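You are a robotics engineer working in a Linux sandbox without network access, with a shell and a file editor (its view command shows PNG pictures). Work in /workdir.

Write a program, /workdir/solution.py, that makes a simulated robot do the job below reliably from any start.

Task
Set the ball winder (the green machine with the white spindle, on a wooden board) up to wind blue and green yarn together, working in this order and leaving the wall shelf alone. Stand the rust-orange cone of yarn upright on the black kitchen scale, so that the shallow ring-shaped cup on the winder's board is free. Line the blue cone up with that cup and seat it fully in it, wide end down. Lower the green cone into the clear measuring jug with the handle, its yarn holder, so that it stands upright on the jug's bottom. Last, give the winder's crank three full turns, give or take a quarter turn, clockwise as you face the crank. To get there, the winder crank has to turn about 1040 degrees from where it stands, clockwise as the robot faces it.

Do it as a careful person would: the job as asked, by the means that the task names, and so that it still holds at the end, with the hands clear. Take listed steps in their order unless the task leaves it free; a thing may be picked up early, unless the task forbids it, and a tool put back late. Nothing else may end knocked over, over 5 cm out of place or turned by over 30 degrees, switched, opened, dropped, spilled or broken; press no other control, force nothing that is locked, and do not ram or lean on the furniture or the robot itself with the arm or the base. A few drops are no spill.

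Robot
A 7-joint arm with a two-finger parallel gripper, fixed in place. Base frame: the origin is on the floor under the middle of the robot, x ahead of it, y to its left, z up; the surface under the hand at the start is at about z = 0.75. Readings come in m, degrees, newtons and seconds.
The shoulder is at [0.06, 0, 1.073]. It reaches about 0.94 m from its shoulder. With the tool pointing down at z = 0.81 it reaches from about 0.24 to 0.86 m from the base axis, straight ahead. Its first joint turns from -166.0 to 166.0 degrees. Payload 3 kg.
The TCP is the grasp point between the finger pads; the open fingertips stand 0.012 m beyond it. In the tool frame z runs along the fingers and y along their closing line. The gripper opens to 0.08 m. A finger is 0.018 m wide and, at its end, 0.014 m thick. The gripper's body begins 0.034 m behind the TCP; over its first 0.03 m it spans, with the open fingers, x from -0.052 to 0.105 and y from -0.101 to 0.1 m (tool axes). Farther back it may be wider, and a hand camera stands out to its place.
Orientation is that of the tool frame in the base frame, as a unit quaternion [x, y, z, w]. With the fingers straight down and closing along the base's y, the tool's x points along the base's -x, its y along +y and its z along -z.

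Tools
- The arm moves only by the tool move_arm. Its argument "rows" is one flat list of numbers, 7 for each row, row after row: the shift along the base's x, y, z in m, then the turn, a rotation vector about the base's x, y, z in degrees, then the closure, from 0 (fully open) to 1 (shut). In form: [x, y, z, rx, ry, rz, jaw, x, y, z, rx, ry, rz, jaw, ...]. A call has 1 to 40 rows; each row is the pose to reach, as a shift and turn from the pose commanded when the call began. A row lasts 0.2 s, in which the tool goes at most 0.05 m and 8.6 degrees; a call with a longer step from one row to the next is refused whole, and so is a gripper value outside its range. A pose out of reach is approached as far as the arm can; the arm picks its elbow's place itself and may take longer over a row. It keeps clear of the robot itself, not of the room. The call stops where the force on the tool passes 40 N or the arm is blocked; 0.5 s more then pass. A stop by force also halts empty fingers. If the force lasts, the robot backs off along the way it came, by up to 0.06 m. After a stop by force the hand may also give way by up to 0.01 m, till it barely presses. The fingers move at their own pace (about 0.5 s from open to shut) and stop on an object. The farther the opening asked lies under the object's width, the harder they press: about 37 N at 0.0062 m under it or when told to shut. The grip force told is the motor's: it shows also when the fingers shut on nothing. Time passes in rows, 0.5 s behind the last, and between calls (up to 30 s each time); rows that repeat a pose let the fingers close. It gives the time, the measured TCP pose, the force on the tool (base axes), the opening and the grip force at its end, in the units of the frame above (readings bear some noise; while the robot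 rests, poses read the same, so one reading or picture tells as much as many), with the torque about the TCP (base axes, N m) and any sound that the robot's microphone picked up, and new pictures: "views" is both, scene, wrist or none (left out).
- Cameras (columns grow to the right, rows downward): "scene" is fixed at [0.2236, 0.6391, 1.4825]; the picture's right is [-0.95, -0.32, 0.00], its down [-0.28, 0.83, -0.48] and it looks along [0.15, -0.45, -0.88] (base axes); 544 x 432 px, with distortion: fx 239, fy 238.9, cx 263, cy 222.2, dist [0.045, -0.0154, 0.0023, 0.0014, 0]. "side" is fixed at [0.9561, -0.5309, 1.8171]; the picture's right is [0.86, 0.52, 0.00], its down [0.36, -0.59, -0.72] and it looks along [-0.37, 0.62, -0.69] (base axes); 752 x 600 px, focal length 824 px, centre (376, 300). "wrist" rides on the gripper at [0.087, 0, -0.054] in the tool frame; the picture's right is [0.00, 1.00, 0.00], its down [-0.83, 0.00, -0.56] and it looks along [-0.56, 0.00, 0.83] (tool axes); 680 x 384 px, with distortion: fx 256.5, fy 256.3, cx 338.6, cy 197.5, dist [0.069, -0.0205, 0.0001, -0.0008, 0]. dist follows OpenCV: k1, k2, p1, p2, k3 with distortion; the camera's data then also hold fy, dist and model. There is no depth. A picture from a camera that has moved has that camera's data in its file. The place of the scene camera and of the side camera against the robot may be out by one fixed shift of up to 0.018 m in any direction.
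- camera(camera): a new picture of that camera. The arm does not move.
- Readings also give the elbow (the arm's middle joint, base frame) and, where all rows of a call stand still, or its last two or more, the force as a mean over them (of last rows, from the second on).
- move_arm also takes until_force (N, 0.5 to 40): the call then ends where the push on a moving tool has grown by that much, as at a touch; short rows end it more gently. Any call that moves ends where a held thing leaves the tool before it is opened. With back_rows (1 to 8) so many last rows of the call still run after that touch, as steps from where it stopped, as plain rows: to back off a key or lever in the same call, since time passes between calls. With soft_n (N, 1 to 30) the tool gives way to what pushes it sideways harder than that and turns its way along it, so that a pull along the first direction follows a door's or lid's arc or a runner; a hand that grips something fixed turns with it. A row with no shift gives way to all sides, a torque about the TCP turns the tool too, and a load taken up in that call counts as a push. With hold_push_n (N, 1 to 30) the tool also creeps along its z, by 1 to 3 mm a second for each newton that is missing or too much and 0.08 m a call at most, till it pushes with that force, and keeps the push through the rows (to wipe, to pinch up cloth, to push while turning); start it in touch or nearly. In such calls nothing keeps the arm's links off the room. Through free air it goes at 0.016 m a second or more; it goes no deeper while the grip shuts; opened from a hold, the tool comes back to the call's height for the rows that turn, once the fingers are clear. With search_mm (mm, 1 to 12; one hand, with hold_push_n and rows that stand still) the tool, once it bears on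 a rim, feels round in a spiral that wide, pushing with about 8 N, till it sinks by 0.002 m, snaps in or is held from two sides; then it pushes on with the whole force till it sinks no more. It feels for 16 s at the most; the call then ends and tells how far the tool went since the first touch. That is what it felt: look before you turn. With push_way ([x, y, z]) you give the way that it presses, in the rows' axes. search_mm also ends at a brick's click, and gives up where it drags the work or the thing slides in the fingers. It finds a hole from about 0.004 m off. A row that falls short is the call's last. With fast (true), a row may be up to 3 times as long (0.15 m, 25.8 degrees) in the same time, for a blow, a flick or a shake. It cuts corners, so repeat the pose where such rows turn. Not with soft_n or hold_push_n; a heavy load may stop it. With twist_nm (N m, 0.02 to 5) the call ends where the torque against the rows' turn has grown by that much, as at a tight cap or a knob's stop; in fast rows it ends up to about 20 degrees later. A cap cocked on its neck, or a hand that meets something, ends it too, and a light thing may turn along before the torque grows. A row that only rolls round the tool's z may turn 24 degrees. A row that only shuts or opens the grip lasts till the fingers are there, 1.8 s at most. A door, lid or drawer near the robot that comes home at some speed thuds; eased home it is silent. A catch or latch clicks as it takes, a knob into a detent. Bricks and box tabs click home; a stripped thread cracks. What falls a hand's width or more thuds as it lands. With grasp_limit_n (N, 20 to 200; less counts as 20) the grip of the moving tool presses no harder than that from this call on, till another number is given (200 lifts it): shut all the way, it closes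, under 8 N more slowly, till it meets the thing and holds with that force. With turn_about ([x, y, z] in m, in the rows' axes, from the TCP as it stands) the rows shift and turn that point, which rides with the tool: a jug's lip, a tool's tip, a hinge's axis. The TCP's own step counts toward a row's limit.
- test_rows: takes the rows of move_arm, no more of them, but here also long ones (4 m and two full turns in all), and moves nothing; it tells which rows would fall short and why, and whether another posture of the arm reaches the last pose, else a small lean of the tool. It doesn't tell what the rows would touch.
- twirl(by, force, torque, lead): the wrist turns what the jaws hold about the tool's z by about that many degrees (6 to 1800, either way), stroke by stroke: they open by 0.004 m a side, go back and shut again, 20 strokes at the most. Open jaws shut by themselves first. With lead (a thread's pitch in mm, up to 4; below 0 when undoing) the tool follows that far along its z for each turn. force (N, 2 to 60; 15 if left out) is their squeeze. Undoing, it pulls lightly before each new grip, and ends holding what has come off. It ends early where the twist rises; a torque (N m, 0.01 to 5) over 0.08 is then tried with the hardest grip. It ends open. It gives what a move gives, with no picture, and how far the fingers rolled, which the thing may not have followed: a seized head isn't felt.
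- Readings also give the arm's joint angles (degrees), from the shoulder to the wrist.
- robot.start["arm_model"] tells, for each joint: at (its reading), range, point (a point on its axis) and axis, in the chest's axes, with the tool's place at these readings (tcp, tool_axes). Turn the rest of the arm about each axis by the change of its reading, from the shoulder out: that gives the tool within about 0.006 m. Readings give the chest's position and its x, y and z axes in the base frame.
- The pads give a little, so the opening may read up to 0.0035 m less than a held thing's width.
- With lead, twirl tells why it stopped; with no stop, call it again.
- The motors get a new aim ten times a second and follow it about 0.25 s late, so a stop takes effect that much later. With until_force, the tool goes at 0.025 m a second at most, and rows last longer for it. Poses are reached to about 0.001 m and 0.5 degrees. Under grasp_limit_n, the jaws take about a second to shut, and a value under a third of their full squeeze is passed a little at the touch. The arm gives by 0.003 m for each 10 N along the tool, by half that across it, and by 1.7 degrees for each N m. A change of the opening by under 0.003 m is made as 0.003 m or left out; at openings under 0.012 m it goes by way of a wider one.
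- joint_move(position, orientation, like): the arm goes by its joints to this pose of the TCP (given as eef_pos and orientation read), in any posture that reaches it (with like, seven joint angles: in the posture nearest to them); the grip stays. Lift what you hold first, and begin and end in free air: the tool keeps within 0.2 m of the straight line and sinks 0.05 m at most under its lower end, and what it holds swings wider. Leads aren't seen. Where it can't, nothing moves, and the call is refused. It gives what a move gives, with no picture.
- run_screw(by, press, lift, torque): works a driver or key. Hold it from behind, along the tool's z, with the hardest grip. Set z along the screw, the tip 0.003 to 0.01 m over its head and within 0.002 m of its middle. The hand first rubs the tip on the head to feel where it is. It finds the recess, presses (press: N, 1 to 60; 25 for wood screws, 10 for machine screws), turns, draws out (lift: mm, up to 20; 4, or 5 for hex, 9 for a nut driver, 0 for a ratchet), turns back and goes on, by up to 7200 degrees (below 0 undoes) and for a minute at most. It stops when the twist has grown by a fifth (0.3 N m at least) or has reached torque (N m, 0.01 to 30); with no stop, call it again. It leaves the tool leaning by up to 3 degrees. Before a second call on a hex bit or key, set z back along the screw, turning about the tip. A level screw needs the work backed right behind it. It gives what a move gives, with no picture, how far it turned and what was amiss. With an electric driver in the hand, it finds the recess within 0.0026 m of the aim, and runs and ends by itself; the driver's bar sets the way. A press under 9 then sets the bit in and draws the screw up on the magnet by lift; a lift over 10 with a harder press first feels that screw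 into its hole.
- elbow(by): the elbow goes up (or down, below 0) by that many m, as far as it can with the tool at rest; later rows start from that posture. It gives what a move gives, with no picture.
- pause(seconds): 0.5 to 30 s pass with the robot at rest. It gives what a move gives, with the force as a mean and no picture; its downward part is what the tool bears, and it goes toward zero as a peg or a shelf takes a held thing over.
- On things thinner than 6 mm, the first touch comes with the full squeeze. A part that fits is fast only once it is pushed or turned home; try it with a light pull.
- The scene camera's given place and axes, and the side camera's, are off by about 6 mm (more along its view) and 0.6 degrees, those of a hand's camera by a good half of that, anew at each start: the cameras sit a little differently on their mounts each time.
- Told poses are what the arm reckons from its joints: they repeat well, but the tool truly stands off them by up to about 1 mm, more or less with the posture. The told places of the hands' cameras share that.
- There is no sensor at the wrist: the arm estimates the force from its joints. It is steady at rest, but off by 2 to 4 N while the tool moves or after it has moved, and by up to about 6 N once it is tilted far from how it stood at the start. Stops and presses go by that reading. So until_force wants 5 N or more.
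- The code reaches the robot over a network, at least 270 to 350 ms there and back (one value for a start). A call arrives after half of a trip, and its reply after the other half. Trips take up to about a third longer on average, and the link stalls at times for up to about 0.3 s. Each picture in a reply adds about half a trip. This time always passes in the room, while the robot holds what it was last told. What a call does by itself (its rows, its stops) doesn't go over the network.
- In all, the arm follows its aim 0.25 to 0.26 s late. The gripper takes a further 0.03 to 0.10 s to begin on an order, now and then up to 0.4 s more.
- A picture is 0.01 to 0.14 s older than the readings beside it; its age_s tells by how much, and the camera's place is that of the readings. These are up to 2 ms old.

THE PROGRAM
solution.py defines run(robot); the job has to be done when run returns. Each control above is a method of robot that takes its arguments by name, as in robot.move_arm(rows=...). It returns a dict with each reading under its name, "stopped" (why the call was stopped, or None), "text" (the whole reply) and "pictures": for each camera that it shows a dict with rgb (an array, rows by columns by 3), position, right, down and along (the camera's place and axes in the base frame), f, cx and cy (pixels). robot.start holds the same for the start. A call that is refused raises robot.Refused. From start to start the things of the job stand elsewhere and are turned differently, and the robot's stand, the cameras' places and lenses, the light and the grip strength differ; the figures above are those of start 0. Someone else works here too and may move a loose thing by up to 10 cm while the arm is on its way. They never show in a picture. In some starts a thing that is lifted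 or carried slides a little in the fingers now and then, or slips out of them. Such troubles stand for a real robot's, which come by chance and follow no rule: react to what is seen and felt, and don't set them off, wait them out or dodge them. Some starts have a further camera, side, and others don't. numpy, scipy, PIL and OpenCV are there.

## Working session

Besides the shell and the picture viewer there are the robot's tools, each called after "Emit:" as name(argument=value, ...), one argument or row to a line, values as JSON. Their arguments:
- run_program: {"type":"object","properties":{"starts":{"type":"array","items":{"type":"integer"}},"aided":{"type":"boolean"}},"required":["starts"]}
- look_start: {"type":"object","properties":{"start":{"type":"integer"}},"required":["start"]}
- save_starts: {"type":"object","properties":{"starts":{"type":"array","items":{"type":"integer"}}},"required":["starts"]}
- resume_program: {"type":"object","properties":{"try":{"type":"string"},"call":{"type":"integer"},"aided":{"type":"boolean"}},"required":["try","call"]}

Start 0 reads:
clock: 0.0
eef_pos: [0.4537, 0.2829, 1.0806]
orientation: [0.0, 1.0, 0.0, 0.0]
wrist_force: [0.0, 0.0, 0.0]
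wrist_torque: [0.0, 0.0, 0.0]
gripper_width: 0.08
grip_force: 0.0
joint angles: [35.5, -11.0, 0.2, 129.6, 0.0, 61.4, 35.7]
elbow: [0.0759, 0.012, 1.3989]
chest position: [-0.0001, 0.0001, 1.0731]
chest axes: [[1.0, 0.0, 0.0], [0.0, 1.0, 0.0], [0.0, 0.0, 1.0]]
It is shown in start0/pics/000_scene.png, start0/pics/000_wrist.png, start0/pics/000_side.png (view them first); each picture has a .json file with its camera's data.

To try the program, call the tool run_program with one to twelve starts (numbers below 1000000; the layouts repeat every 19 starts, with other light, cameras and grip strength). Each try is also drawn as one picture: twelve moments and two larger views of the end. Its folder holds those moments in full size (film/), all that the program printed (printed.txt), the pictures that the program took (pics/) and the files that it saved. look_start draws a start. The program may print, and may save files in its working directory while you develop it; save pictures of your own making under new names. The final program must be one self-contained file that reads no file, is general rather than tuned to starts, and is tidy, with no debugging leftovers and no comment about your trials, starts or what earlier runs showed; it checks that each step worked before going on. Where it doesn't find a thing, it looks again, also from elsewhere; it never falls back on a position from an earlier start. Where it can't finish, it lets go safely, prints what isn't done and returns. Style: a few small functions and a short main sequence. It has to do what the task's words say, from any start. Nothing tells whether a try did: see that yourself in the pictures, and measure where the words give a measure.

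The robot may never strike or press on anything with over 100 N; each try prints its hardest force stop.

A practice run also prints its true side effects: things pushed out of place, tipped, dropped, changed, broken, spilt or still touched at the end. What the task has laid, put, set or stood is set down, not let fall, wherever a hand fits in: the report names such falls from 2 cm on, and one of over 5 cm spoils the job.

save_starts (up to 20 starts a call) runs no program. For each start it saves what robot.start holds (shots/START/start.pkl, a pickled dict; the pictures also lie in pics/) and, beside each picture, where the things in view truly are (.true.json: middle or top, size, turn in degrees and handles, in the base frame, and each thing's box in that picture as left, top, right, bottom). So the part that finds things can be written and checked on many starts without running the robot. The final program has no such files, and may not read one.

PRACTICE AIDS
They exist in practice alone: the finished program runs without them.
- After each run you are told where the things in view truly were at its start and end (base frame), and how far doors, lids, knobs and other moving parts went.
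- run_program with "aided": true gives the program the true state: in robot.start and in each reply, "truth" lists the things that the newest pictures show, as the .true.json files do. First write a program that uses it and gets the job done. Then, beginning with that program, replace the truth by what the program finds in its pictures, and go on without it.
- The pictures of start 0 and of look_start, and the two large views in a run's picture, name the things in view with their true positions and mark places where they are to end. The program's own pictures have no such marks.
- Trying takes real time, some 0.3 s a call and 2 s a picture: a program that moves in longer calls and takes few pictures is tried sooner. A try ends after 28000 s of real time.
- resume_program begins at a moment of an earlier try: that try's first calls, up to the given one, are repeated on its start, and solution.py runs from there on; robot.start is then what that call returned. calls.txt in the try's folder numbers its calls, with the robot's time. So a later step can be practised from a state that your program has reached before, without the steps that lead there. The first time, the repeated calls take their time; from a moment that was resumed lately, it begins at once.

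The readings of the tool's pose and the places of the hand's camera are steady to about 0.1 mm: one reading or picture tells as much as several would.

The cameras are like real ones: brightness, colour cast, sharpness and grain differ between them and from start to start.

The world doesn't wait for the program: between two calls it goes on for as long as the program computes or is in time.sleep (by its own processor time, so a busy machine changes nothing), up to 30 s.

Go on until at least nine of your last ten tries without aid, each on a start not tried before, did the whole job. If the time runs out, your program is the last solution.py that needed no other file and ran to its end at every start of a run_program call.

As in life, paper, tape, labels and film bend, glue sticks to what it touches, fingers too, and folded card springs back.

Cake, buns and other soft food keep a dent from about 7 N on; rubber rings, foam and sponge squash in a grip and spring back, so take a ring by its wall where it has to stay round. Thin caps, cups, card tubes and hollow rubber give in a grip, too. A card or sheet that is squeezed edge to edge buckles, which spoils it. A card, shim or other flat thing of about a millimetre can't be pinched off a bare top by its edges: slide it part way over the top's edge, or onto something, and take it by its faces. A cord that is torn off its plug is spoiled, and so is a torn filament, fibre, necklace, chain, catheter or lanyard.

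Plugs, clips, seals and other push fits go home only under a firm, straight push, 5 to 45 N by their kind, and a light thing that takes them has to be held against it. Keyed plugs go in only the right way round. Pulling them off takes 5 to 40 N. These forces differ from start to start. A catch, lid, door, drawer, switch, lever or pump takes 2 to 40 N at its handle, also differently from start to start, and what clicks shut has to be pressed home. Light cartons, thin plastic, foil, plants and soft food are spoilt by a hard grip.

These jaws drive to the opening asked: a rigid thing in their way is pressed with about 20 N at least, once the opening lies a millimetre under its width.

```bash
cd /workdir; ls -laR . | head -50; cat start0/pics/*.json; nproc; free -g; python3 -c "import cv2, scipy, numpy, sys; print(cv2.__version__, scipy.__version__, numpy.__version__, sys.version)"; pip list 2>/dev/null
```

```text
.:
total 16
drwxr-xr-x  4 agent agent 4096 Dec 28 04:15 .
drwxr-xr-x 22 root  root  4096 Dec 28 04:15 ..
drwxr-xr-x  2 agent agent 4096 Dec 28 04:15 pics
drwxr-xr-x  3 agent agent 4096 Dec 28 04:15 start0

./pics:
total 8
drwxr-xr-x 2 agent agent 4096 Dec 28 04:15 .
drwxr-xr-x 4 agent agent 4096 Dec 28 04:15 ..

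./start0:
total 12
drwxr-xr-x 3 agent agent 4096 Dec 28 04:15 .
drwxr-xr-x 4 agent agent 4096 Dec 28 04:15 ..
drwxr-xr-x 2 agent agent 4096 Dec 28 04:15 pics

./start0/pics:
total 1684
drwxr-xr-x 2 agent agent   4096 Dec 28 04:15 .
drwxr-xr-x 3 agent agent   4096 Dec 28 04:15 ..
-rw-r--r-- 1 agent agent    276 Jan  1  1970 000_scene.json
-rw-r--r-- 1 agent agent 427415 Jan  1  1970 000_scene.png
-rw-r--r-- 1 agent agent    198 Jan  1  1970 000_side.json
-rw-r--r-- 1 agent agent 839310 Jan  1  1970 000_side.png
-rw-r--r-- 1 agent agent    274 Jan  1  1970 000_wrist.json
-rw-r--r-- 1 agent agent 433186 Jan  1  1970 000_wrist.png
{"position": [0.2236, 0.6391, 1.4825], "right": [-0.9486, -0.3164, 0.0], "down": [-0.2779, 0.8331, -0.4783], "along": [0.1513, -0.4537, -0.8782], "f": 239.0, "cx": 263.0, "cy": 222.2, "fy": 238.9, "dist": [0.045, -0.0154, 0.0023, 0.0014, 0], "model": "radial", "age_s": 0.082}{"position": [0.9561, -0.5309, 1.8171], "right": [0.8562, 0.5167, 0.0], "down": [0.3583, -0.5937, -0.7206], "along": [-0.3723, 0.6169, -0.6934], "f": 824.2, "cx": 376.0, "cy": 300.0, "age_s": 0.044}{"position": [0.367, 0.2837, 1.1346], "right": [0.0013, 1.0, -0.0013], "down": [0.8267, -0.0004, 0.5626], "along": [0.5626, -0.0017, -0.8267], "f": 256.5, "cx": 338.6, "cy": 197.5, "fy": 256.3, "dist": [0.069, -0.0205, 0.0001, -0.0008, 0], "model": "radial", "age_s": 0.043}2
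               total        used        free      shared  buff/cache   available
Mem:               3           0           3           0           0           3
Swap:              0           0           0
4.12.0 1.16.1 2.3.5 3.13.15 (main, Aug  5 2026, 12:25:43) [GCC 15.3.0]
```

View /workdir/start0/pics/000_scene.png

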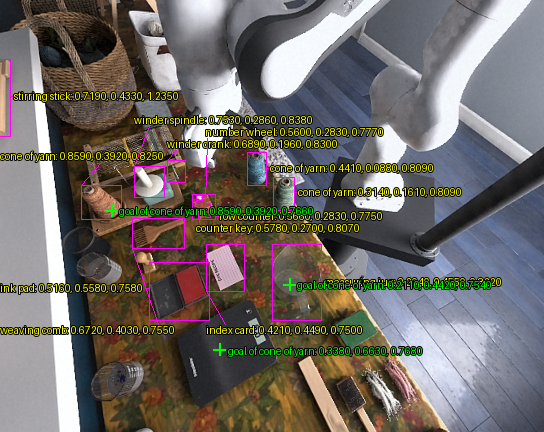

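View /workdir/start0/pics/000_wrist.png

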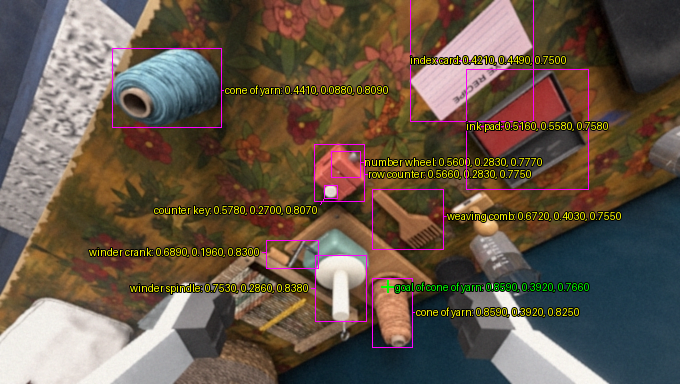

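View /workdir/start0/pics/000_side.png

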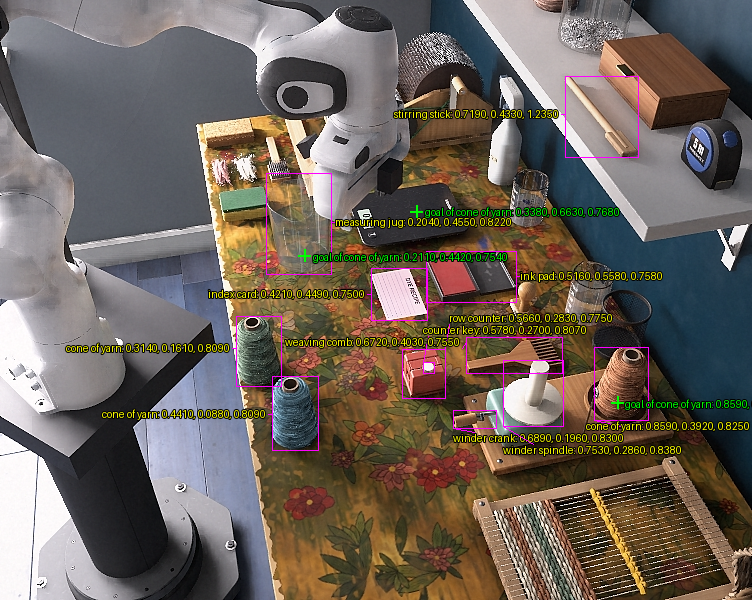

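Emit:
save_starts(
  starts=[0,1,2,3,4,5,6,7,8,9,10,11,12,13,14,15,16,17,18],
)

```text
shots/0: start.pkl, pics/000_scene.true.json, pics/000_wrist.true.json, pics/000_side.true.json
shots/1: start.pkl, pics/000_scene.true.json, pics/000_wrist.true.json, pics/000_side.true.json
shots/2: start.pkl, pics/000_scene.true.json, pics/000_wrist.true.json, pics/000_side.true.json
shots/3: start.pkl, pics/000_scene.true.json, pics/000_wrist.true.json, pics/000_side.true.json
shots/4: start.pkl, pics/000_scene.true.json, pics/000_wrist.true.json, pics/000_side.true.json
shots/5: start.pkl, pics/000_scene.true.json, pics/000_wrist.true.json, pics/000_side.true.json
shots/6: start.pkl, pics/000_scene.true.json, pics/000_wrist.true.json, pics/000_side.true.json
shots/7: start.pkl, pics/000_scene.true.json, pics/000_wrist.true.json, pics/000_side.true.json
shots/8: start.pkl, pics/000_scene.true.json, pics/000_wrist.true.json, pics/000_side.true.json
shots/9: start.pkl, pics/000_scene.true.json, pics/000_wrist.true.json, pics/000_side.true.json
shots/10: start.pkl, pics/000_scene.true.json, pics/000_wrist.true.json, pics/000_side.true.json
shots/11: start.pkl, pics/000_scene.true.json, pics/000_wrist.true.json, pics/000_side.true.json
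shots/12: start.pkl, pics/000_scene.true.json, pics/000_wrist.true.json, pics/000_side.true.json
shots/13: start.pkl, pics/000_scene.true.json, pics/000_wrist.true.json, pics/000_side.true.json
shots/14: start.pkl, pics/000_scene.true.json, pics/000_wrist.true.json, pics/000_side.true.json
shots/15: start.pkl, pics/000_scene.true.json, pics/000_wrist.true.json, pics/000_side.true.json
shots/16: start.pkl, pics/000_scene.true.json, pics/000_wrist.true.json, pics/000_side.true.json
shots/17: start.pkl, pics/000_scene.true.json, pics/000_wrist.true.json, pics/000_side.true.json
shots/18: start.pkl, pics/000_scene.true.json, pics/000_wrist.true.json, pics/000_side.true.json
```

```bash
cd /workdir; ls shots/0 shots/0/pics; for c in scene wrist side; do echo == $c; python3 -m json.tool --compact shots/0/pics/000_$c.true.json; done; python3 -c "
import pickle
s=pickle.load(open('shots/0/start.pkl','rb'))
for k,v in s.items():
    if k=='pictures':
        for c,p in v.items(): print(c,{a:(b if a!='rgb' else b.shape) for a,b in p.items()})
    else: print(k,':',v)
"
```

```text
shots/0:
pics
start.pkl

shots/0/pics:
000_scene.json
000_scene.png
000_scene.true.json
000_side.json
000_side.png
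000_side.true.json
000_wrist.json
000_wrist.png
000_wrist.true.json
== scene
{"time_s":0.0,"things":[{"name":"cone of yarn","centre":[0.859,0.392,0.825],"size":[0.072,0.072,0.118],"yaw":-45.0,"tilt":0,"foot_top_z":[0.766,0.884],"box":[81,185,121,219]},{"name":"kitchen scale pan","top":[0.338,0.663,0.768],"size":[0.146,0.14],"yaw":-45.0},{"name":"cone of yarn","centre":[0.441,0.088,0.809],"size":[0.072,0.072,0.118],"yaw":-84.0,"tilt":0,"foot_top_z":[0.75,0.868],"box":[247,152,266,185]},{"name":"cone cup of the ball winder","top":[0.859,0.392,0.766],"size":[0.086,0.086],"yaw":-45.0},{"name":"cone of yarn","centre":[0.314,0.161,0.809],"size":[0.072,0.072,0.118],"yaw":14.0,"tilt":0,"foot_top_z":[0.75,0.868],"box":[273,177,294,210]},{"name":"dye jug","top":[0.211,0.442,0.754],"size":[0.072,0.072],"yaw":119.0},{"name":"winder crank","centre":[0.689,0.196,0.83],"handles":[[0.685,0.184,0.837]],"moves":"turns","axis":[0.71,0.71,0.0],"pivot":[0.71,0.243,0.808],"now":40.0,"shut_open":[0.0,360.0],"box":[167,160,185,182]},{"name":"counter key","centre":[0.578,0.27,0.807],"handles":[[0.578,0.27,0.811]],"moves":"slides","axis":[0.0,0.0,-1.0],"now":-0.0,"shut_open":[0.0,0.005],"box":[196,195,202,200]},{"name":"number wheel","centre":[0.56,0.283,0.777],"moves":"turns","axis":[-0.71,0.71,0.0],"pivot":[0.563,0.28,0.777],"now":-0.0,"shut_open":[0.0,360.0],"box":[205,203,210,217]},{"name":"row counter","centre":[0.566,0.283,0.775],"size":[0.056,0.06,0.05],"yaw":-45.0,"tilt":0,"foot_top_z":[0.75,0.8],"box":[192,194,215,219]},{"name":"stirring stick","centre":[0.719,0.433,1.235],"size":[0.195,0.022,0.01],"yaw":-45.0,"tilt":0,"foot_top_z":[1.23,1.24],"box":[-8,59,10,136]},{"name":"index card","centre":[0.421,0.449,0.75],"size":[0.127,0.076,0.0],"yaw":-45.0,"tilt":0,"foot_top_z":[0.75,0.75],"box":[206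,244,244,291]},{"name":"winder spindle","centre":[0.753,0.286,0.838],"moves":"turns","axis":[0.0,0.0,1.0],"pivot":[0.753,0.286,0.813],"now":200.0,"shut_open":[0.0,360.0],"box":[134,166,164,197]},{"name":"measuring jug","centre":[0.204,0.455,0.822],"size":[0.173,0.12,0.145],"yaw":119.0,"tilt":0,"foot_top_z":[0.75,0.895],"handles":[[0.165,0.525,0.83]],"box":[272,244,321,320]},{"name":"weaving comb","centre":[0.672,0.403,0.755],"size":[0.064,0.16,0.011],"yaw":-45.0,"tilt":0,"foot_top_z":[0.75,0.761],"box":[132,218,184,248]},{"name":"ink pad","centre":[0.516,0.558,0.758],"size":[0.11,0.144,0.016],"yaw":-45.0,"tilt":0,"foot_top_z":[0.75,0.766],"box":[149,262,209,320]}]}
== wrist
{"time_s":0.0,"things":[{"name":"cone of yarn","centre":[0.859,0.392,0.825],"size":[0.072,0.072,0.118],"yaw":-45.0,"tilt":0,"foot_top_z":[0.766,0.884],"box":[372,278,412,347]},{"name":"kitchen scale pan","top":[0.338,0.663,0.768],"size":[0.146,0.14],"yaw":-45.0},{"name":"cone of yarn","centre":[0.441,0.088,0.809],"size":[0.072,0.072,0.118],"yaw":-84.0,"tilt":0,"foot_top_z":[0.75,0.868],"box":[112,48,221,127]},{"name":"cone cup of the ball winder","top":[0.859,0.392,0.766],"size":[0.086,0.086],"yaw":-45.0},{"name":"cone of yarn","centre":[0.314,0.161,0.809],"size":[0.072,0.072,0.118],"yaw":14.0,"tilt":0,"foot_top_z":[0.75,0.868]},{"name":"dye jug","top":[0.211,0.442,0.754],"size":[0.072,0.072],"yaw":119.0},{"name":"winder crank","centre":[0.689,0.196,0.83],"handles":[[0.685,0.184,0.837]],"moves":"turns","axis":[0.71,0.71,0.0],"pivot":[0.71,0.243,0.808],"now":40.0,"shut_open":[0.0,360.0],"box":[266,240,318,268]},{"name":"counter key","centre":[0.578,0.27,0.807],"handles":[[0.578,0.27,0.811]],"moves":"slides","axis":[0.0,0.0,-1.0],"now":-0.0,"shut_open":[0.0,0.005],"box":[324,185,337,198]},{"name":"number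 wheel","centre":[0.56,0.283,0.777],"moves":"turns","axis":[-0.71,0.71,0.0],"pivot":[0.563,0.28,0.777],"now":-0.0,"shut_open":[0.0,360.0],"box":[331,151,360,177]},{"name":"row counter","centre":[0.566,0.283,0.775],"size":[0.056,0.06,0.05],"yaw":-45.0,"tilt":0,"foot_top_z":[0.75,0.8],"box":[314,144,364,201]},{"name":"stirring stick","centre":[0.719,0.433,1.235],"size":[0.195,0.022,0.01],"yaw":-45.0,"tilt":0,"foot_top_z":[1.23,1.24]},{"name":"index card","centre":[0.421,0.449,0.75],"size":[0.127,0.076,0.0],"yaw":-45.0,"tilt":0,"foot_top_z":[0.75,0.75],"box":[410,-5,533,121]},{"name":"winder spindle","centre":[0.753,0.286,0.838],"moves":"turns","axis":[0.0,0.0,1.0],"pivot":[0.753,0.286,0.813],"now":200.0,"shut_open":[0.0,360.0],"box":[315,255,366,321]},{"name":"measuring jug","centre":[0.204,0.455,0.822],"size":[0.173,0.12,0.145],"yaw":119.0,"tilt":0,"foot_top_z":[0.75,0.895],"handles":[[0.165,0.525,0.83]]},{"name":"weaving comb","centre":[0.672,0.403,0.755],"size":[0.064,0.16,0.011],"yaw":-45.0,"tilt":0,"foot_top_z":[0.75,0.761],"box":[372,189,443,249]},{"name":"ink pad","centre":[0.516,0.558,0.758],"size":[0.11,0.144,0.016],"yaw":-45.0,"tilt":0,"foot_top_z":[0.75,0.766],"box":[466,69,588,189]}]}
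== side
{"time_s":0.0,"things":[{"name":"cone of yarn","centre":[0.859,0.392,0.825],"size":[0.072,0.072,0.118],"yaw":-45.0,"tilt":0,"foot_top_z":[0.766,0.884],"box":[594,347,648,420]},{"name":"kitchen scale pan","top":[0.338,0.663,0.768],"size":[0.146,0.14],"yaw":-45.0},{"name":"cone of yarn","centre":[0.441,0.088,0.809],"size":[0.072,0.072,0.118],"yaw":-84.0,"tilt":0,"foot_top_z":[0.75,0.868],"box":[272,376,318,450]},{"name":"cone cup of the ball winder","top":[0.859,0.392,0.766],"size":[0.086,0.086],"yaw":-45.0},{"name":"cone of yarn","centre":[0.314,0.161,0.809],"size":[0.072,0.072,0.118],"yaw":14.0,"tilt":0,"foot_top_z":[0.75,0.868],"box":[236,316,281,386]},{"name":"dye jug","top":[0.211,0.442,0.754],"size":[0.072,0.072],"yaw":119.0},{"name":"winder crank","centre":[0.689,0.196,0.83],"handles":[[0.685,0.184,0.837]],"moves":"turns","axis":[0.71,0.71,0.0],"pivot":[0.71,0.243,0.808],"now":40.0,"shut_open":[0.0,360.0],"box":[453,410,496,428]},{"name":"counter key","centre":[0.578,0.27,0.807],"handles":[[0.578,0.27,0.811]],"moves":"slides","axis":[0.0,0.0,-1.0],"now":-0.0,"shut_open":[0.0,0.005],"box":[423,362,434,373]},{"name":"number wheel","centre":[0.56,0.283,0.777],"moves":"turns","axis":[-0.71,0.71,0.0],"pivot":[0.563,0.28,0.777],"now":-0.0,"shut_open":[0.0,360.0]},{"name":"row counter","centre":[0.566,0.283,0.775],"size":[0.056,0.06,0.05],"yaw":-45.0,"tilt":0,"foot_top_z":[0.75,0.8],"box":[402,349,445,398]},{"name":"stirring stick","centre":[0.719,0.433,1.235],"size":[0.195,0.022,0.01],"yaw":-45.0,"tilt":0,"foot_top_z":[1.23,1.24],"box":[565,76,638,157]},{"name":"index card","centre":[0.421,0.449,0.75],"size":[0.127,0.076,0.0],"yaw":-45.0,"tilt":0,"foot_top_z":[0.75,0.75],"box":[371,268,427,320]},{"name":"winder spindle","centre":[0.753,0.286,0.838],"moves":"turns","axis":[0.0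,0.0,1.0],"pivot":[0.753,0.286,0.813],"now":200.0,"shut_open":[0.0,360.0],"box":[503,360,563,426]},{"name":"measuring jug","centre":[0.204,0.455,0.822],"size":[0.173,0.12,0.145],"yaw":119.0,"tilt":0,"foot_top_z":[0.75,0.895],"handles":[[0.165,0.525,0.83]],"box":[266,173,331,274]},{"name":"weaving comb","centre":[0.672,0.403,0.755],"size":[0.064,0.16,0.011],"yaw":-45.0,"tilt":0,"foot_top_z":[0.75,0.761],"box":[466,337,562,373]},{"name":"ink pad","centre":[0.516,0.558,0.758],"size":[0.11,0.144,0.016],"yaw":-45.0,"tilt":0,"foot_top_z":[0.75,0.766],"box":[426,251,516,302]}]}
stopped : None
text : clock: 0.0
eef_pos: [0.4537, 0.2829, 1.0806]
orientation: [0.0, 1.0, 0.0, 0.0]
wrist_force: [0.0, 0.0, 0.0]
wrist_torque: [0.0, 0.0, 0.0]
gripper_width: 0.08
grip_force: 0.0
joint angles: [35.5, -11.0, 0.2, 129.6, 0.0, 61.4, 35.7]
elbow: [0.0759, 0.012, 1.3989]
chest position: [-0.0001, 0.0001, 1.0731]
chest axes: [[1.0, 0.0, 0.0], [0.0, 1.0, 0.0], [0.0, 0.0, 1.0]]
clock : 0.0
eef_pos : [0.4537, 0.2829, 1.0806]
orientation : [0.0, 1.0, 0.0, 0.0]
wrist_force : [0.0, 0.0, 0.0]
wrist_torque : [0.0, 0.0, 0.0]
gripper_width : 0.08
grip_force : 0.0
joint angles : [35.5, -11.0, 0.2, 129.6, 0.0, 61.4, 35.7]
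elbow : [0.0759, 0.012, 1.3989]
chest position : [-0.0001, 0.0001, 1.0731]
chest axes : [[1.0, 0.0, 0.0], [0.0, 1.0, 0.0], [0.0, 0.0, 1.0]]
scene {'position': array([0.2236, 0.6391, 1.4825]), 'right': array([-0.9486, -0.3164,  0.    ]), 'down': array([-0.2779,  0.8331, -0.4783]), 'along': array([ 0.1513, -0.4537, -0.8782]), 'f': 239.0, 'cx': 263.0, 'cy': 222.2, 'fy': 238.9, 'dist': array([ 0.045 , -0.0154,  0.0023,  0.0014,  0.    ]), 'model': 'radial', 'age_s': 0.082, 'rgb': (432, 544, 3)}
wrist {'position': array([0.367 , 0.2837, 1.1346]), 'right': array([ 0.0013,  1.    , -0.0013]), 'down': array([ 8.267e-01, -4.000e-04,  5.626e-01]), 'along': array([ 0.5626, -0.0017, -0.8267]), 'f': 256.5, 'cx': 338.6, 'cy': 197.5, 'fy': 256.3, 'dist': array([ 0.069 , -0.0205,  0.0001, -0.0008,  0.    ]), 'model': 'radial', 'age_s': 0.043, 'rgb': (384, 680, 3)}
side {'position': array([ 0.9561, -0.5309,  1.8171]), 'right': array([0.8562, 0.5167, 0.    ]), 'down': array([ 0.3583, -0.5937, -0.7206]), 'along': array([-0.3723,  0.6169, -0.6934]), 'f': 824.2, 'cx': 376.0, 'cy': 300.0, 'age_s': 0.044, 'rgb': (600, 752, 3)}
arm_model : {'at': [35.46, -11.04, 0.22, 129.62, 0.03, 61.44, 35.69], 'range': [[-164.0, 164.0], [-99.0, 99.0], [-164.0, 164.0], [6.0, 174.0], [-164.0, 164.0], [-33.0, 179.0], [-209.0, 119.0]], 'point': [[0.06, 0.0, 0.0], [0.06, 0.0, 0.0], [0.0107, -0.0351, 0.3102], [0.0765, 0.0121, 0.3259], [0.3825, 0.2318, 0.2147], [0.3825, 0.2318, 0.2147], [0.454, 0.283, 0.1077]], 'axis': [[0.0, 0.0, 1.0], [-0.5802, 0.8145, 0.0], [-0.156, -0.1111, 0.9815], [-0.5833, 0.8123, -0.0007], [0.7135, 0.5119, -0.4784], [-0.583, 0.8124, -0.0003], [-0.0002, -0.0005, -1.0]], 'slides': [False, False, False, False, False, False, False], 'tcp': [0.454, 0.283, 0.0077], 'tool_axes': [[-1.0, 0.0004, 0.0002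], [0.0004, 1.0, -0.0005], [-0.0002, -0.0005, -1.0]]}
```

```bash
cd /workdir; cat > tab.py <<'E'
import json,pickle,sys,numpy as np
for i in map(int,sys.argv[1:]):
    s=pickle.load(open(f'shots/{i}/start.pkl','rb'))
    t=json.load(open(f'shots/{i}/pics/000_scene.true.json'))['things']
    print('==',i,'eef',s['eef_pos'],s['orientation'],'chest',s['chest position'],list(s['pictures']), 'sh',s['arm_model']['point'][0])
    for c,p in s['pictures'].items(): print('    cam',c,p['position'],p['along'],p['f'],p['rgb'].shape)
    for o in t:
        if o['name'] in('cone of yarn','kitchen scale pan','cone cup of the ball winder','dye jug','winder crank','measuring jug','winder spindle'):
            print('   ',o['name'][:14].ljust(14),{k:v for k,v in o.items() if k not in('name','box','tilt','foot_top_z','moves','shut_open')})
    print('    others',[(o['name'],o.get('centre')) for o in t if o['name'] not in ('cone of yarn','kitchen scale pan','cone cup of the ball winder','dye jug','winder crank','measuring jug','winder spindle','number wheel','counter key')])
E
python3 tab.py 0 1 2 3 4 5 6 7 8 9
```

```text
== 0 eef [0.4537, 0.2829, 1.0806] [0.0, 1.0, 0.0, 0.0] chest [-0.0001, 0.0001, 1.0731] ['scene', 'wrist', 'side'] sh [0.06, 0.0, 0.0]
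    cam scene [0.2236 0.6391 1.4825] [ 0.1513 -0.4537 -0.8782] 239.0 (432, 544, 3)
    cam wrist [0.367  0.2837 1.1346] [ 0.5626 -0.0017 -0.8267] 256.5 (384, 680, 3)
    cam side [ 0.9561 -0.5309  1.8171] [-0.3723  0.6169 -0.6934] 824.2 (600, 752, 3)
    cone of yarn   {'centre': [0.859, 0.392, 0.825], 'size': [0.072, 0.072, 0.118], 'yaw': -45.0}
    kitchen scale  {'top': [0.338, 0.663, 0.768], 'size': [0.146, 0.14], 'yaw': -45.0}
    cone of yarn   {'centre': [0.441, 0.088, 0.809], 'size': [0.072, 0.072, 0.118], 'yaw': -84.0}
    cone cup of th {'top': [0.859, 0.392, 0.766], 'size': [0.086, 0.086], 'yaw': -45.0}
    cone of yarn   {'centre': [0.314, 0.161, 0.809], 'size': [0.072, 0.072, 0.118], 'yaw': 14.0}
    dye jug        {'top': [0.211, 0.442, 0.754], 'size': [0.072, 0.072], 'yaw': 119.0}
    winder crank   {'centre': [0.689, 0.196, 0.83], 'handles': [[0.685, 0.184, 0.837]], 'axis': [0.71, 0.71, 0.0], 'pivot': [0.71, 0.243, 0.808], 'now': 40.0}
    winder spindle {'centre': [0.753, 0.286, 0.838], 'axis': [0.0, 0.0, 1.0], 'pivot': [0.753, 0.286, 0.813], 'now': 200.0}
    measuring jug  {'centre': [0.204, 0.455, 0.822], 'size': [0.173, 0.12, 0.145], 'yaw': 119.0, 'handles': [[0.165, 0.525, 0.83]]}
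    others [('row counter', [0.566, 0.283, 0.775]), ('stirring stick', [0.719, 0.433, 1.235]), ('index card', [0.421, 0.449, 0.75]), ('weaving comb', [0.672, 0.403, 0.755]), ('ink pad', [0.516, 0.558, 0.758])]
== 1 eef [0.376, -0.3067, 1.0864] [-0.001, 1.0, 0.0, 0.0] chest [-0.0, 0.0001, 1.0729] ['scene', 'wrist', 'side'] sh [0.06, 0.0, 0.0]
    cam scene [ 0.2276 -0.6451  1.4815] [ 0.3185  0.2039 -0.9258] 267.0 (432, 544, 3)
    cam wrist [ 0.2892 -0.3079  1.1407] [ 5.625e-01 -4.000e-04 -8.268e-01] 256.5 (384, 680, 3)
    cam side [-0.3896 -0.48    1.6675] [ 0.6472  0.0671 -0.7593] 651.3 (600, 752, 3)
    cone of yarn   {'centre': [0.357, -0.824, 0.825], 'size': [0.072, 0.072, 0.118], 'yaw': -135.0}
    kitchen scale  {'top': [0.628, -0.303, 0.768], 'size': [0.146, 0.14], 'yaw': -135.0}
    cone of yarn   {'centre': [0.091, -0.494, 0.809], 'size': [0.072, 0.072, 0.118], 'yaw': -35.0}
    cone cup of th {'top': [0.357, -0.824, 0.766], 'size': [0.086, 0.086], 'yaw': -135.0}
    cone of yarn   {'centre': [0.114, -0.285, 0.809], 'size': [0.072, 0.072, 0.118], 'yaw': 128.0}
    dye jug        {'top': [0.365, -0.12, 0.754], 'size': [0.072, 0.072], 'yaw': 91.0}
    winder crank   {'centre': [0.161, -0.654, 0.83], 'handles': [[0.148, -0.649, 0.837]], 'axis': [0.71, -0.71, 0.0], 'pivot': [0.208, -0.675, 0.808], 'now': 40.0}
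    measuring jug  {'centre': [0.365, -0.106, 0.822], 'size': [0.173, 0.12, 0.145], 'yaw': 91.0, 'handles': [[0.363, -0.025, 0.83]]}
    cone of yarn   {'centre': [0.692, -0.508, 1.289], 'size': [0.072, 0.072, 0.118], 'yaw': -135.0}
    others [('index card', [0.414, -0.385, 0.75]), ('kitchen scale tare button', [0.515, -0.268, 0.769]), ('ink pad', [0.523, -0.481, 0.758]), ('kitchen scale', [0.615, -0.29, 0.759]), ('row counter', [0.247, -0.53, 0.775])]
== 2 eef [0.405, 0.2776, 1.1313] [0.0, 1.0, 0.0, 0.0] chest [-0.0001, 0.0001, 1.073] ['scene', 'wrist', 'side'] sh [0.06, 0.0, 0.0]
    cam scene [0.403  0.6355 1.4848] [ 0.1229 -0.6076 -0.7846] 277.8 (432, 544, 3)
    cam wrist [0.318  0.2774 1.1853] [ 5.622e-01  1.000e-04 -8.271e-01] 256.5 (384, 680, 3)
    cam side [ 0.272  -0.3744  1.6891] [ 0.334   0.5287 -0.7803] 636.8 (600, 752, 3)
    cone of yarn   {'centre': [0.935, -0.08, 0.825], 'size': [0.072, 0.072, 0.118], 'yaw': -90.0}
    kitchen scale  {'top': [0.758, 0.48, 0.768], 'size': [0.146, 0.14], 'yaw': -90.0}
    cone of yarn   {'centre': [0.417, 0.212, 0.809], 'size': [0.072, 0.072, 0.118], 'yaw': 18.0}
    cone cup of th {'top': [0.935, -0.08, 0.766], 'size': [0.086, 0.086], 'yaw': -90.0}
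    cone of yarn   {'centre': [0.576, 0.181, 0.809], 'size': [0.072, 0.072, 0.118], 'yaw': -54.0}
    dye jug        {'top': [0.484, 0.454, 0.754], 'size': [0.072, 0.072], 'yaw': 176.0}
    winder crank   {'centre': [0.676, -0.099, 0.83], 'handles': [[0.664, -0.105, 0.837]], 'axis': [1.0, 0.0, 0.0], 'pivot': [0.724, -0.08, 0.808], 'now': 40.0}
    measuring jug  {'centre': [0.47, 0.455, 0.822], 'size': [0.173, 0.12, 0.145], 'yaw': 176.0, 'handles': [[0.389, 0.461, 0.83]]}
    others []
== 3 eef [0.3328, 0.4508, 1.0884] [0.0, 1.0, 0.001, 0.001] chest [-0.0001, -0.0, 1.073] ['scene', 'wrist', 'side'] sh [0.06, 0.0, 0.0]
    cam scene [ 0.4031 -0.6275  1.4961] [ 0.128   0.9417 -0.3112] 211.0 (432, 544, 3)
    cam wrist [0.2452 0.4507 1.1426] [ 0.563   0.0022 -0.8265] 256.5 (384, 680, 3)
    cam side [ 0.3647 -0.7586  1.7176] [ 0.0994  0.8008 -0.5906] 824.2 (600, 752, 3)
    cone of yarn   {'centre': [0.859, 0.392, 0.825], 'size': [0.072, 0.072, 0.118], 'yaw': -45.0}
    kitchen scale  {'top': [0.338, 0.663, 0.768], 'size': [0.146, 0.14], 'yaw': -45.0}
    cone of yarn   {'centre': [0.535, 0.161, 0.809], 'size': [0.072, 0.072, 0.118], 'yaw': 79.0}
    cone cup of th {'top': [0.859, 0.392, 0.766], 'size': [0.086, 0.086], 'yaw': -45.0}
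    cone of yarn   {'centre': [0.296, 0.212, 0.809], 'size': [0.072, 0.072, 0.118], 'yaw': -111.0}
    dye jug        {'top': [0.157, 0.416, 0.754], 'size': [0.072, 0.072], 'yaw': -132.0}
    winder crank   {'centre': [0.689, 0.196, 0.83], 'handles': [[0.685, 0.184, 0.837]], 'axis': [0.71, 0.71, 0.0], 'pivot': [0.71, 0.243, 0.808], 'now': 40.0}
    measuring jug  {'centre': [0.147, 0.405, 0.822], 'size': [0.173, 0.12, 0.145], 'yaw': -132.0, 'handles': [[0.093, 0.345, 0.83]]}
    cone of yarn   {'centre': [0.543, 0.727, 1.289], 'size': [0.072, 0.072, 0.118], 'yaw': -45.0}
    others [('kitchen scale tare button', [0.303, 0.551, 0.769]), ('index card', [0.421, 0.449, 0.75]), ('kitchen scale', [0.325, 0.651, 0.759]), ('ink pad', [0.516, 0.558, 0.758]), ('glass storage jar', [0.636, 0.636, 1.312])]
== 4 eef [0.4202, 0.0976, 1.0933] [0.0, 1.0, 0.0, 0.0] chest [-0.0, -0.0, 1.073] ['scene', 'wrist', 'side'] sh [0.06, 0.0, 0.0]
    cam scene [0.0624 0.64   1.3257] [ 0.5193 -0.4182 -0.7453] 212.5 (432, 544, 3)
    cam wrist [0.3343 0.0972 1.1477] [ 0.5607 -0.0011 -0.8281] 256.5 (384, 680, 3)
    cam side [-0.4019  0.7563  1.5658] [ 0.6532 -0.4072 -0.6384] 731.3 (600, 752, 3)
    cone of yarn   {'centre': [0.788, 0.463, 0.825], 'size': [0.072, 0.072, 0.118], 'yaw': -45.0}
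    kitchen scale  {'top': [0.267, 0.734, 0.768], 'size': [0.146, 0.14], 'yaw': -45.0}
    cone of yarn   {'centre': [0.532, 0.221, 0.809], 'size': [0.072, 0.072, 0.118], 'yaw': -147.0}
    cone cup of th {'top': [0.788, 0.463, 0.766], 'size': [0.086, 0.086], 'yaw': -45.0}
    cone of yarn   {'centre': [0.112, 0.357, 0.809], 'size': [0.072, 0.072, 0.118], 'yaw': 154.0}
    dye jug        {'top': [0.271, 0.424, 0.754], 'size': [0.072, 0.072], 'yaw': -70.0}
    winder crank   {'centre': [0.619, 0.267, 0.83], 'handles': [[0.614, 0.254, 0.837]], 'axis': [0.71, 0.71, 0.0], 'pivot': [0.639, 0.314, 0.808], 'now': 40.0}
    measuring jug  {'centre': [0.276, 0.41, 0.822], 'size': [0.173, 0.12, 0.145], 'yaw': -70.0, 'handles': [[0.303, 0.334, 0.83]]}
    winder spindle {'centre': [0.682, 0.357, 0.838], 'axis': [0.0, 0.0, 1.0], 'pivot': [0.682, 0.357, 0.813], 'now': 200.0}
    others [('row counter', [0.495, 0.354, 0.775])]
== 5 eef [0.3942, 0.1145, 1.1041] [0.0, 1.0, 0.0, 0.0] chest [0.0001, 0.0, 1.0729] ['scene', 'wrist', 'side'] sh [0.06, 0.0, 0.0]
    cam scene [0.2302 0.6396 1.3246] [ 0.4305 -0.4369 -0.7898] 201.6 (432, 544, 3)
    cam wrist [0.3074 0.1152 1.1582] [ 0.5627  0.0009 -0.8267] 256.5 (384, 680, 3)
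    cam side [1.0375 0.0294 1.6454] [-0.5098  0.1695 -0.8434] 753.0 (600, 752, 3)
    cone of yarn   {'centre': [0.859, 0.392, 0.825], 'size': [0.072, 0.072, 0.118], 'yaw': -45.0}
    kitchen scale  {'top': [0.338, 0.663, 0.768], 'size': [0.146, 0.14], 'yaw': -45.0}
    cone of yarn   {'centre': [0.444, 0.044, 0.809], 'size': [0.072, 0.072, 0.118], 'yaw': -115.0}
    cone cup of th {'top': [0.859, 0.392, 0.766], 'size': [0.086, 0.086], 'yaw': -45.0}
    cone of yarn   {'centre': [0.371, 0.244, 0.809], 'size': [0.072, 0.072, 0.118], 'yaw': 52.0}
    dye jug        {'top': [0.233, 0.316, 0.754], 'size': [0.072, 0.072], 'yaw': 172.0}
    winder crank   {'centre': [0.689, 0.196, 0.83], 'handles': [[0.685, 0.184, 0.837]], 'axis': [0.71, 0.71, 0.0], 'pivot': [0.71, 0.243, 0.808], 'now': 40.0}
    measuring jug  {'centre': [0.218, 0.318, 0.822], 'size': [0.173, 0.12, 0.145], 'yaw': 172.0, 'handles': [[0.139, 0.33, 0.83]]}
    others [('row counter', [0.566, 0.283, 0.775])]
== 6 eef [0.375, 0.2804, 1.0689] [0.0, 1.0, 0.0, -0.001] chest [0.0002, 0.0, 1.0729] ['scene', 'wrist', 'side'] sh [0.06, 0.0, 0.0]
    cam scene [0.4042 0.6369 1.324 ] [ 0.1779 -0.5474 -0.8177] 228.6 (432, 544, 3)
    cam wrist [0.2893 0.2804 1.1232] [ 0.5605 -0.0012 -0.8282] 256.5 (384, 680, 3)
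    cam side [0.2572 0.9067 1.6336] [ 0.1811 -0.6366 -0.7497] 653.8 (600, 752, 3)
    cone of yarn   {'centre': [0.835, 0.02, 0.825], 'size': [0.072, 0.072, 0.118], 'yaw': -90.0}
    kitchen scale  {'top': [0.658, 0.58, 0.768], 'size': [0.146, 0.14], 'yaw': -90.0}
    cone of yarn   {'centre': [0.41, 0.221, 0.809], 'size': [0.072, 0.072, 0.118], 'yaw': -132.0}
    cone cup of th {'top': [0.835, 0.02, 0.766], 'size': [0.086, 0.086], 'yaw': -90.0}
    cone of yarn   {'centre': [0.359, 0.334, 0.809], 'size': [0.072, 0.072, 0.118], 'yaw': 143.0}
    dye jug        {'top': [0.399, 0.549, 0.754], 'size': [0.072, 0.072], 'yaw': 173.0}
    winder crank   {'centre': [0.576, 0.001, 0.83], 'handles': [[0.564, -0.005, 0.837]], 'axis': [1.0, 0.0, 0.0], 'pivot': [0.624, 0.02, 0.808], 'now': 40.0}
    measuring jug  {'centre': [0.385, 0.551, 0.822], 'size': [0.173, 0.12, 0.145], 'yaw': 173.0, 'handles': [[0.305, 0.56, 0.83]]}
    others [('row counter', [0.55, 0.15, 0.775]), ('index card', [0.565, 0.37, 0.75]), ('kitchen scale tare button', [0.554, 0.525, 0.769])]
== 7 eef [0.5445, -0.0313, 1.0658] [0.0, 1.0, 0.0, 0.0] chest [-0.0001, 0.0001, 1.073] ['scene', 'wrist', 'side'] sh [0.06, 0.0, 0.0]
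    cam scene [0.0615 0.6373 1.3269] [ 0.4794 -0.5357 -0.6951] 229.0 (432, 544, 3)
    cam wrist [ 0.4576 -0.0303  1.1197] [ 5.610e-01 -6.000e-04 -8.279e-01] 256.5 (384, 680, 3)
    cam side [-0.2099  0.5447  1.6189] [ 0.6353 -0.2274 -0.738 ] 615.1 (600, 752, 3)
    cone of yarn   {'centre': [0.859, 0.392, 0.825], 'size': [0.072, 0.072, 0.118], 'yaw': -45.0}
    kitchen scale  {'top': [0.338, 0.663, 0.768], 'size': [0.146, 0.14], 'yaw': -45.0}
    cone of yarn   {'centre': [0.569, 0.15, 0.809], 'size': [0.072, 0.072, 0.118], 'yaw': 86.0}
    cone cup of th {'top': [0.859, 0.392, 0.766], 'size': [0.086, 0.086], 'yaw': -45.0}
    cone of yarn   {'centre': [0.349, 0.298, 0.809], 'size': [0.072, 0.072, 0.118], 'yaw': -86.0}
    dye jug        {'top': [0.158, 0.408, 0.754], 'size': [0.072, 0.072], 'yaw': -6.0}
    winder crank   {'centre': [0.689, 0.196, 0.83], 'handles': [[0.685, 0.184, 0.837]], 'axis': [0.71, 0.71, 0.0], 'pivot': [0.71, 0.243, 0.808], 'now': 40.0}
    winder spindle {'centre': [0.753, 0.286, 0.838], 'axis': [0.0, 0.0, 1.0], 'pivot': [0.753, 0.286, 0.813], 'now': 200.0}
    others [('row counter', [0.566, 0.283, 0.775])]
== 8 eef [0.4029, 0.0782, 1.0886] [0.0, 1.0, 0.0, 0.0] chest [0.0001, -0.0, 1.0729] ['scene', 'wrist', 'side'] sh [0.06, 0.0, 0.0]
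    cam scene [0.063  0.6461 1.3239] [ 0.5479 -0.1634 -0.8204] 197.7 (432, 544, 3)
    cam wrist [0.3158 0.0789 1.1428] [ 0.5616  0.0012 -0.8274] 256.5 (384, 680, 3)
    cam side [-0.5438  0.3799  1.4836] [ 0.8074  0.0606 -0.5869] 694.1 (600, 752, 3)
    cone of yarn   {'centre': [0.718, 0.534, 0.825], 'size': [0.072, 0.072, 0.118], 'yaw': -45.0}
    kitchen scale  {'top': [0.197, 0.805, 0.768], 'size': [0.146, 0.14], 'yaw': -45.0}
    cone of yarn   {'centre': [0.39, 0.288, 0.809], 'size': [0.072, 0.072, 0.118], 'yaw': 174.0}
    cone cup of th {'top': [0.718, 0.534, 0.766], 'size': [0.086, 0.086], 'yaw': -45.0}
    cone of yarn   {'centre': [0.143, 0.369, 0.809], 'size': [0.072, 0.072, 0.118], 'yaw': -23.0}
    dye jug        {'top': [0.011, 0.544, 0.754], 'size': [0.072, 0.072], 'yaw': 63.0}
    winder crank   {'centre': [0.548, 0.337, 0.83], 'handles': [[0.543, 0.325, 0.837]], 'axis': [0.71, 0.71, 0.0], 'pivot': [0.569, 0.385, 0.808], 'now': 40.0}
    others []
== 9 eef [0.2393, 0.4919, 1.0711] [-0.001, 1.0, 0.0, 0.0] chest [-0.0001, 0.0, 1.0731] ['scene', 'wrist', 'side'] sh [0.06, 0.0, 0.0]
    cam scene [0.4021 0.6424 1.481 ] [ 0.0895 -0.319  -0.9435] 263.8 (432, 544, 3)
    cam wrist [0.1518 0.492  1.1253] [ 0.5627  0.0017 -0.8267] 256.5 (384, 680, 3)
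    cam side [ 0.4141 -0.3123  1.6935] [ 0.1058  0.5263 -0.8437] 656.9 (600, 752, 3)
    cone of yarn   {'centre': [0.859, 0.393, 0.825], 'size': [0.072, 0.072, 0.118], 'yaw': -45.0}
    kitchen scale  {'top': [0.338, 0.663, 0.768], 'size': [0.146, 0.14], 'yaw': -45.0}
    cone of yarn   {'centre': [0.544, -0.054, 0.809], 'size': [0.072, 0.072, 0.118], 'yaw': 127.0}
    cone cup of th {'top': [0.859, 0.393, 0.766], 'size': [0.086, 0.086], 'yaw': -45.0}
    cone of yarn   {'centre': [0.461, 0.113, 0.809], 'size': [0.072, 0.072, 0.118], 'yaw': -83.0}
    dye jug        {'top': [0.314, 0.28, 0.754], 'size': [0.072, 0.072], 'yaw': 169.0}
    winder crank   {'centre': [0.689, 0.196, 0.83], 'handles': [[0.685, 0.184, 0.837]], 'axis': [0.71, 0.71, 0.0], 'pivot': [0.71, 0.244, 0.808], 'now': 40.0}
    measuring jug  {'centre': [0.299, 0.283, 0.822], 'size': [0.173, 0.12, 0.145], 'yaw': 169.0, 'handles': [[0.221, 0.299, 0.83]]}
    cone of yarn   {'centre': [0.543, 0.727, 1.289], 'size': [0.072, 0.072, 0.118], 'yaw': -45.0}
    others [('kitchen scale tare button', [0.303, 0.551, 0.769]), ('kitchen scale', [0.325, 0.651, 0.759]), ('index card', [0.421, 0.449, 0.75]), ('sponge', [0.021, 0.502, 0.766]), ('ink pad', [0.516, 0.559, 0.758]), ('wire drum brush', [-0.032, 0.682, 0.761])]
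```

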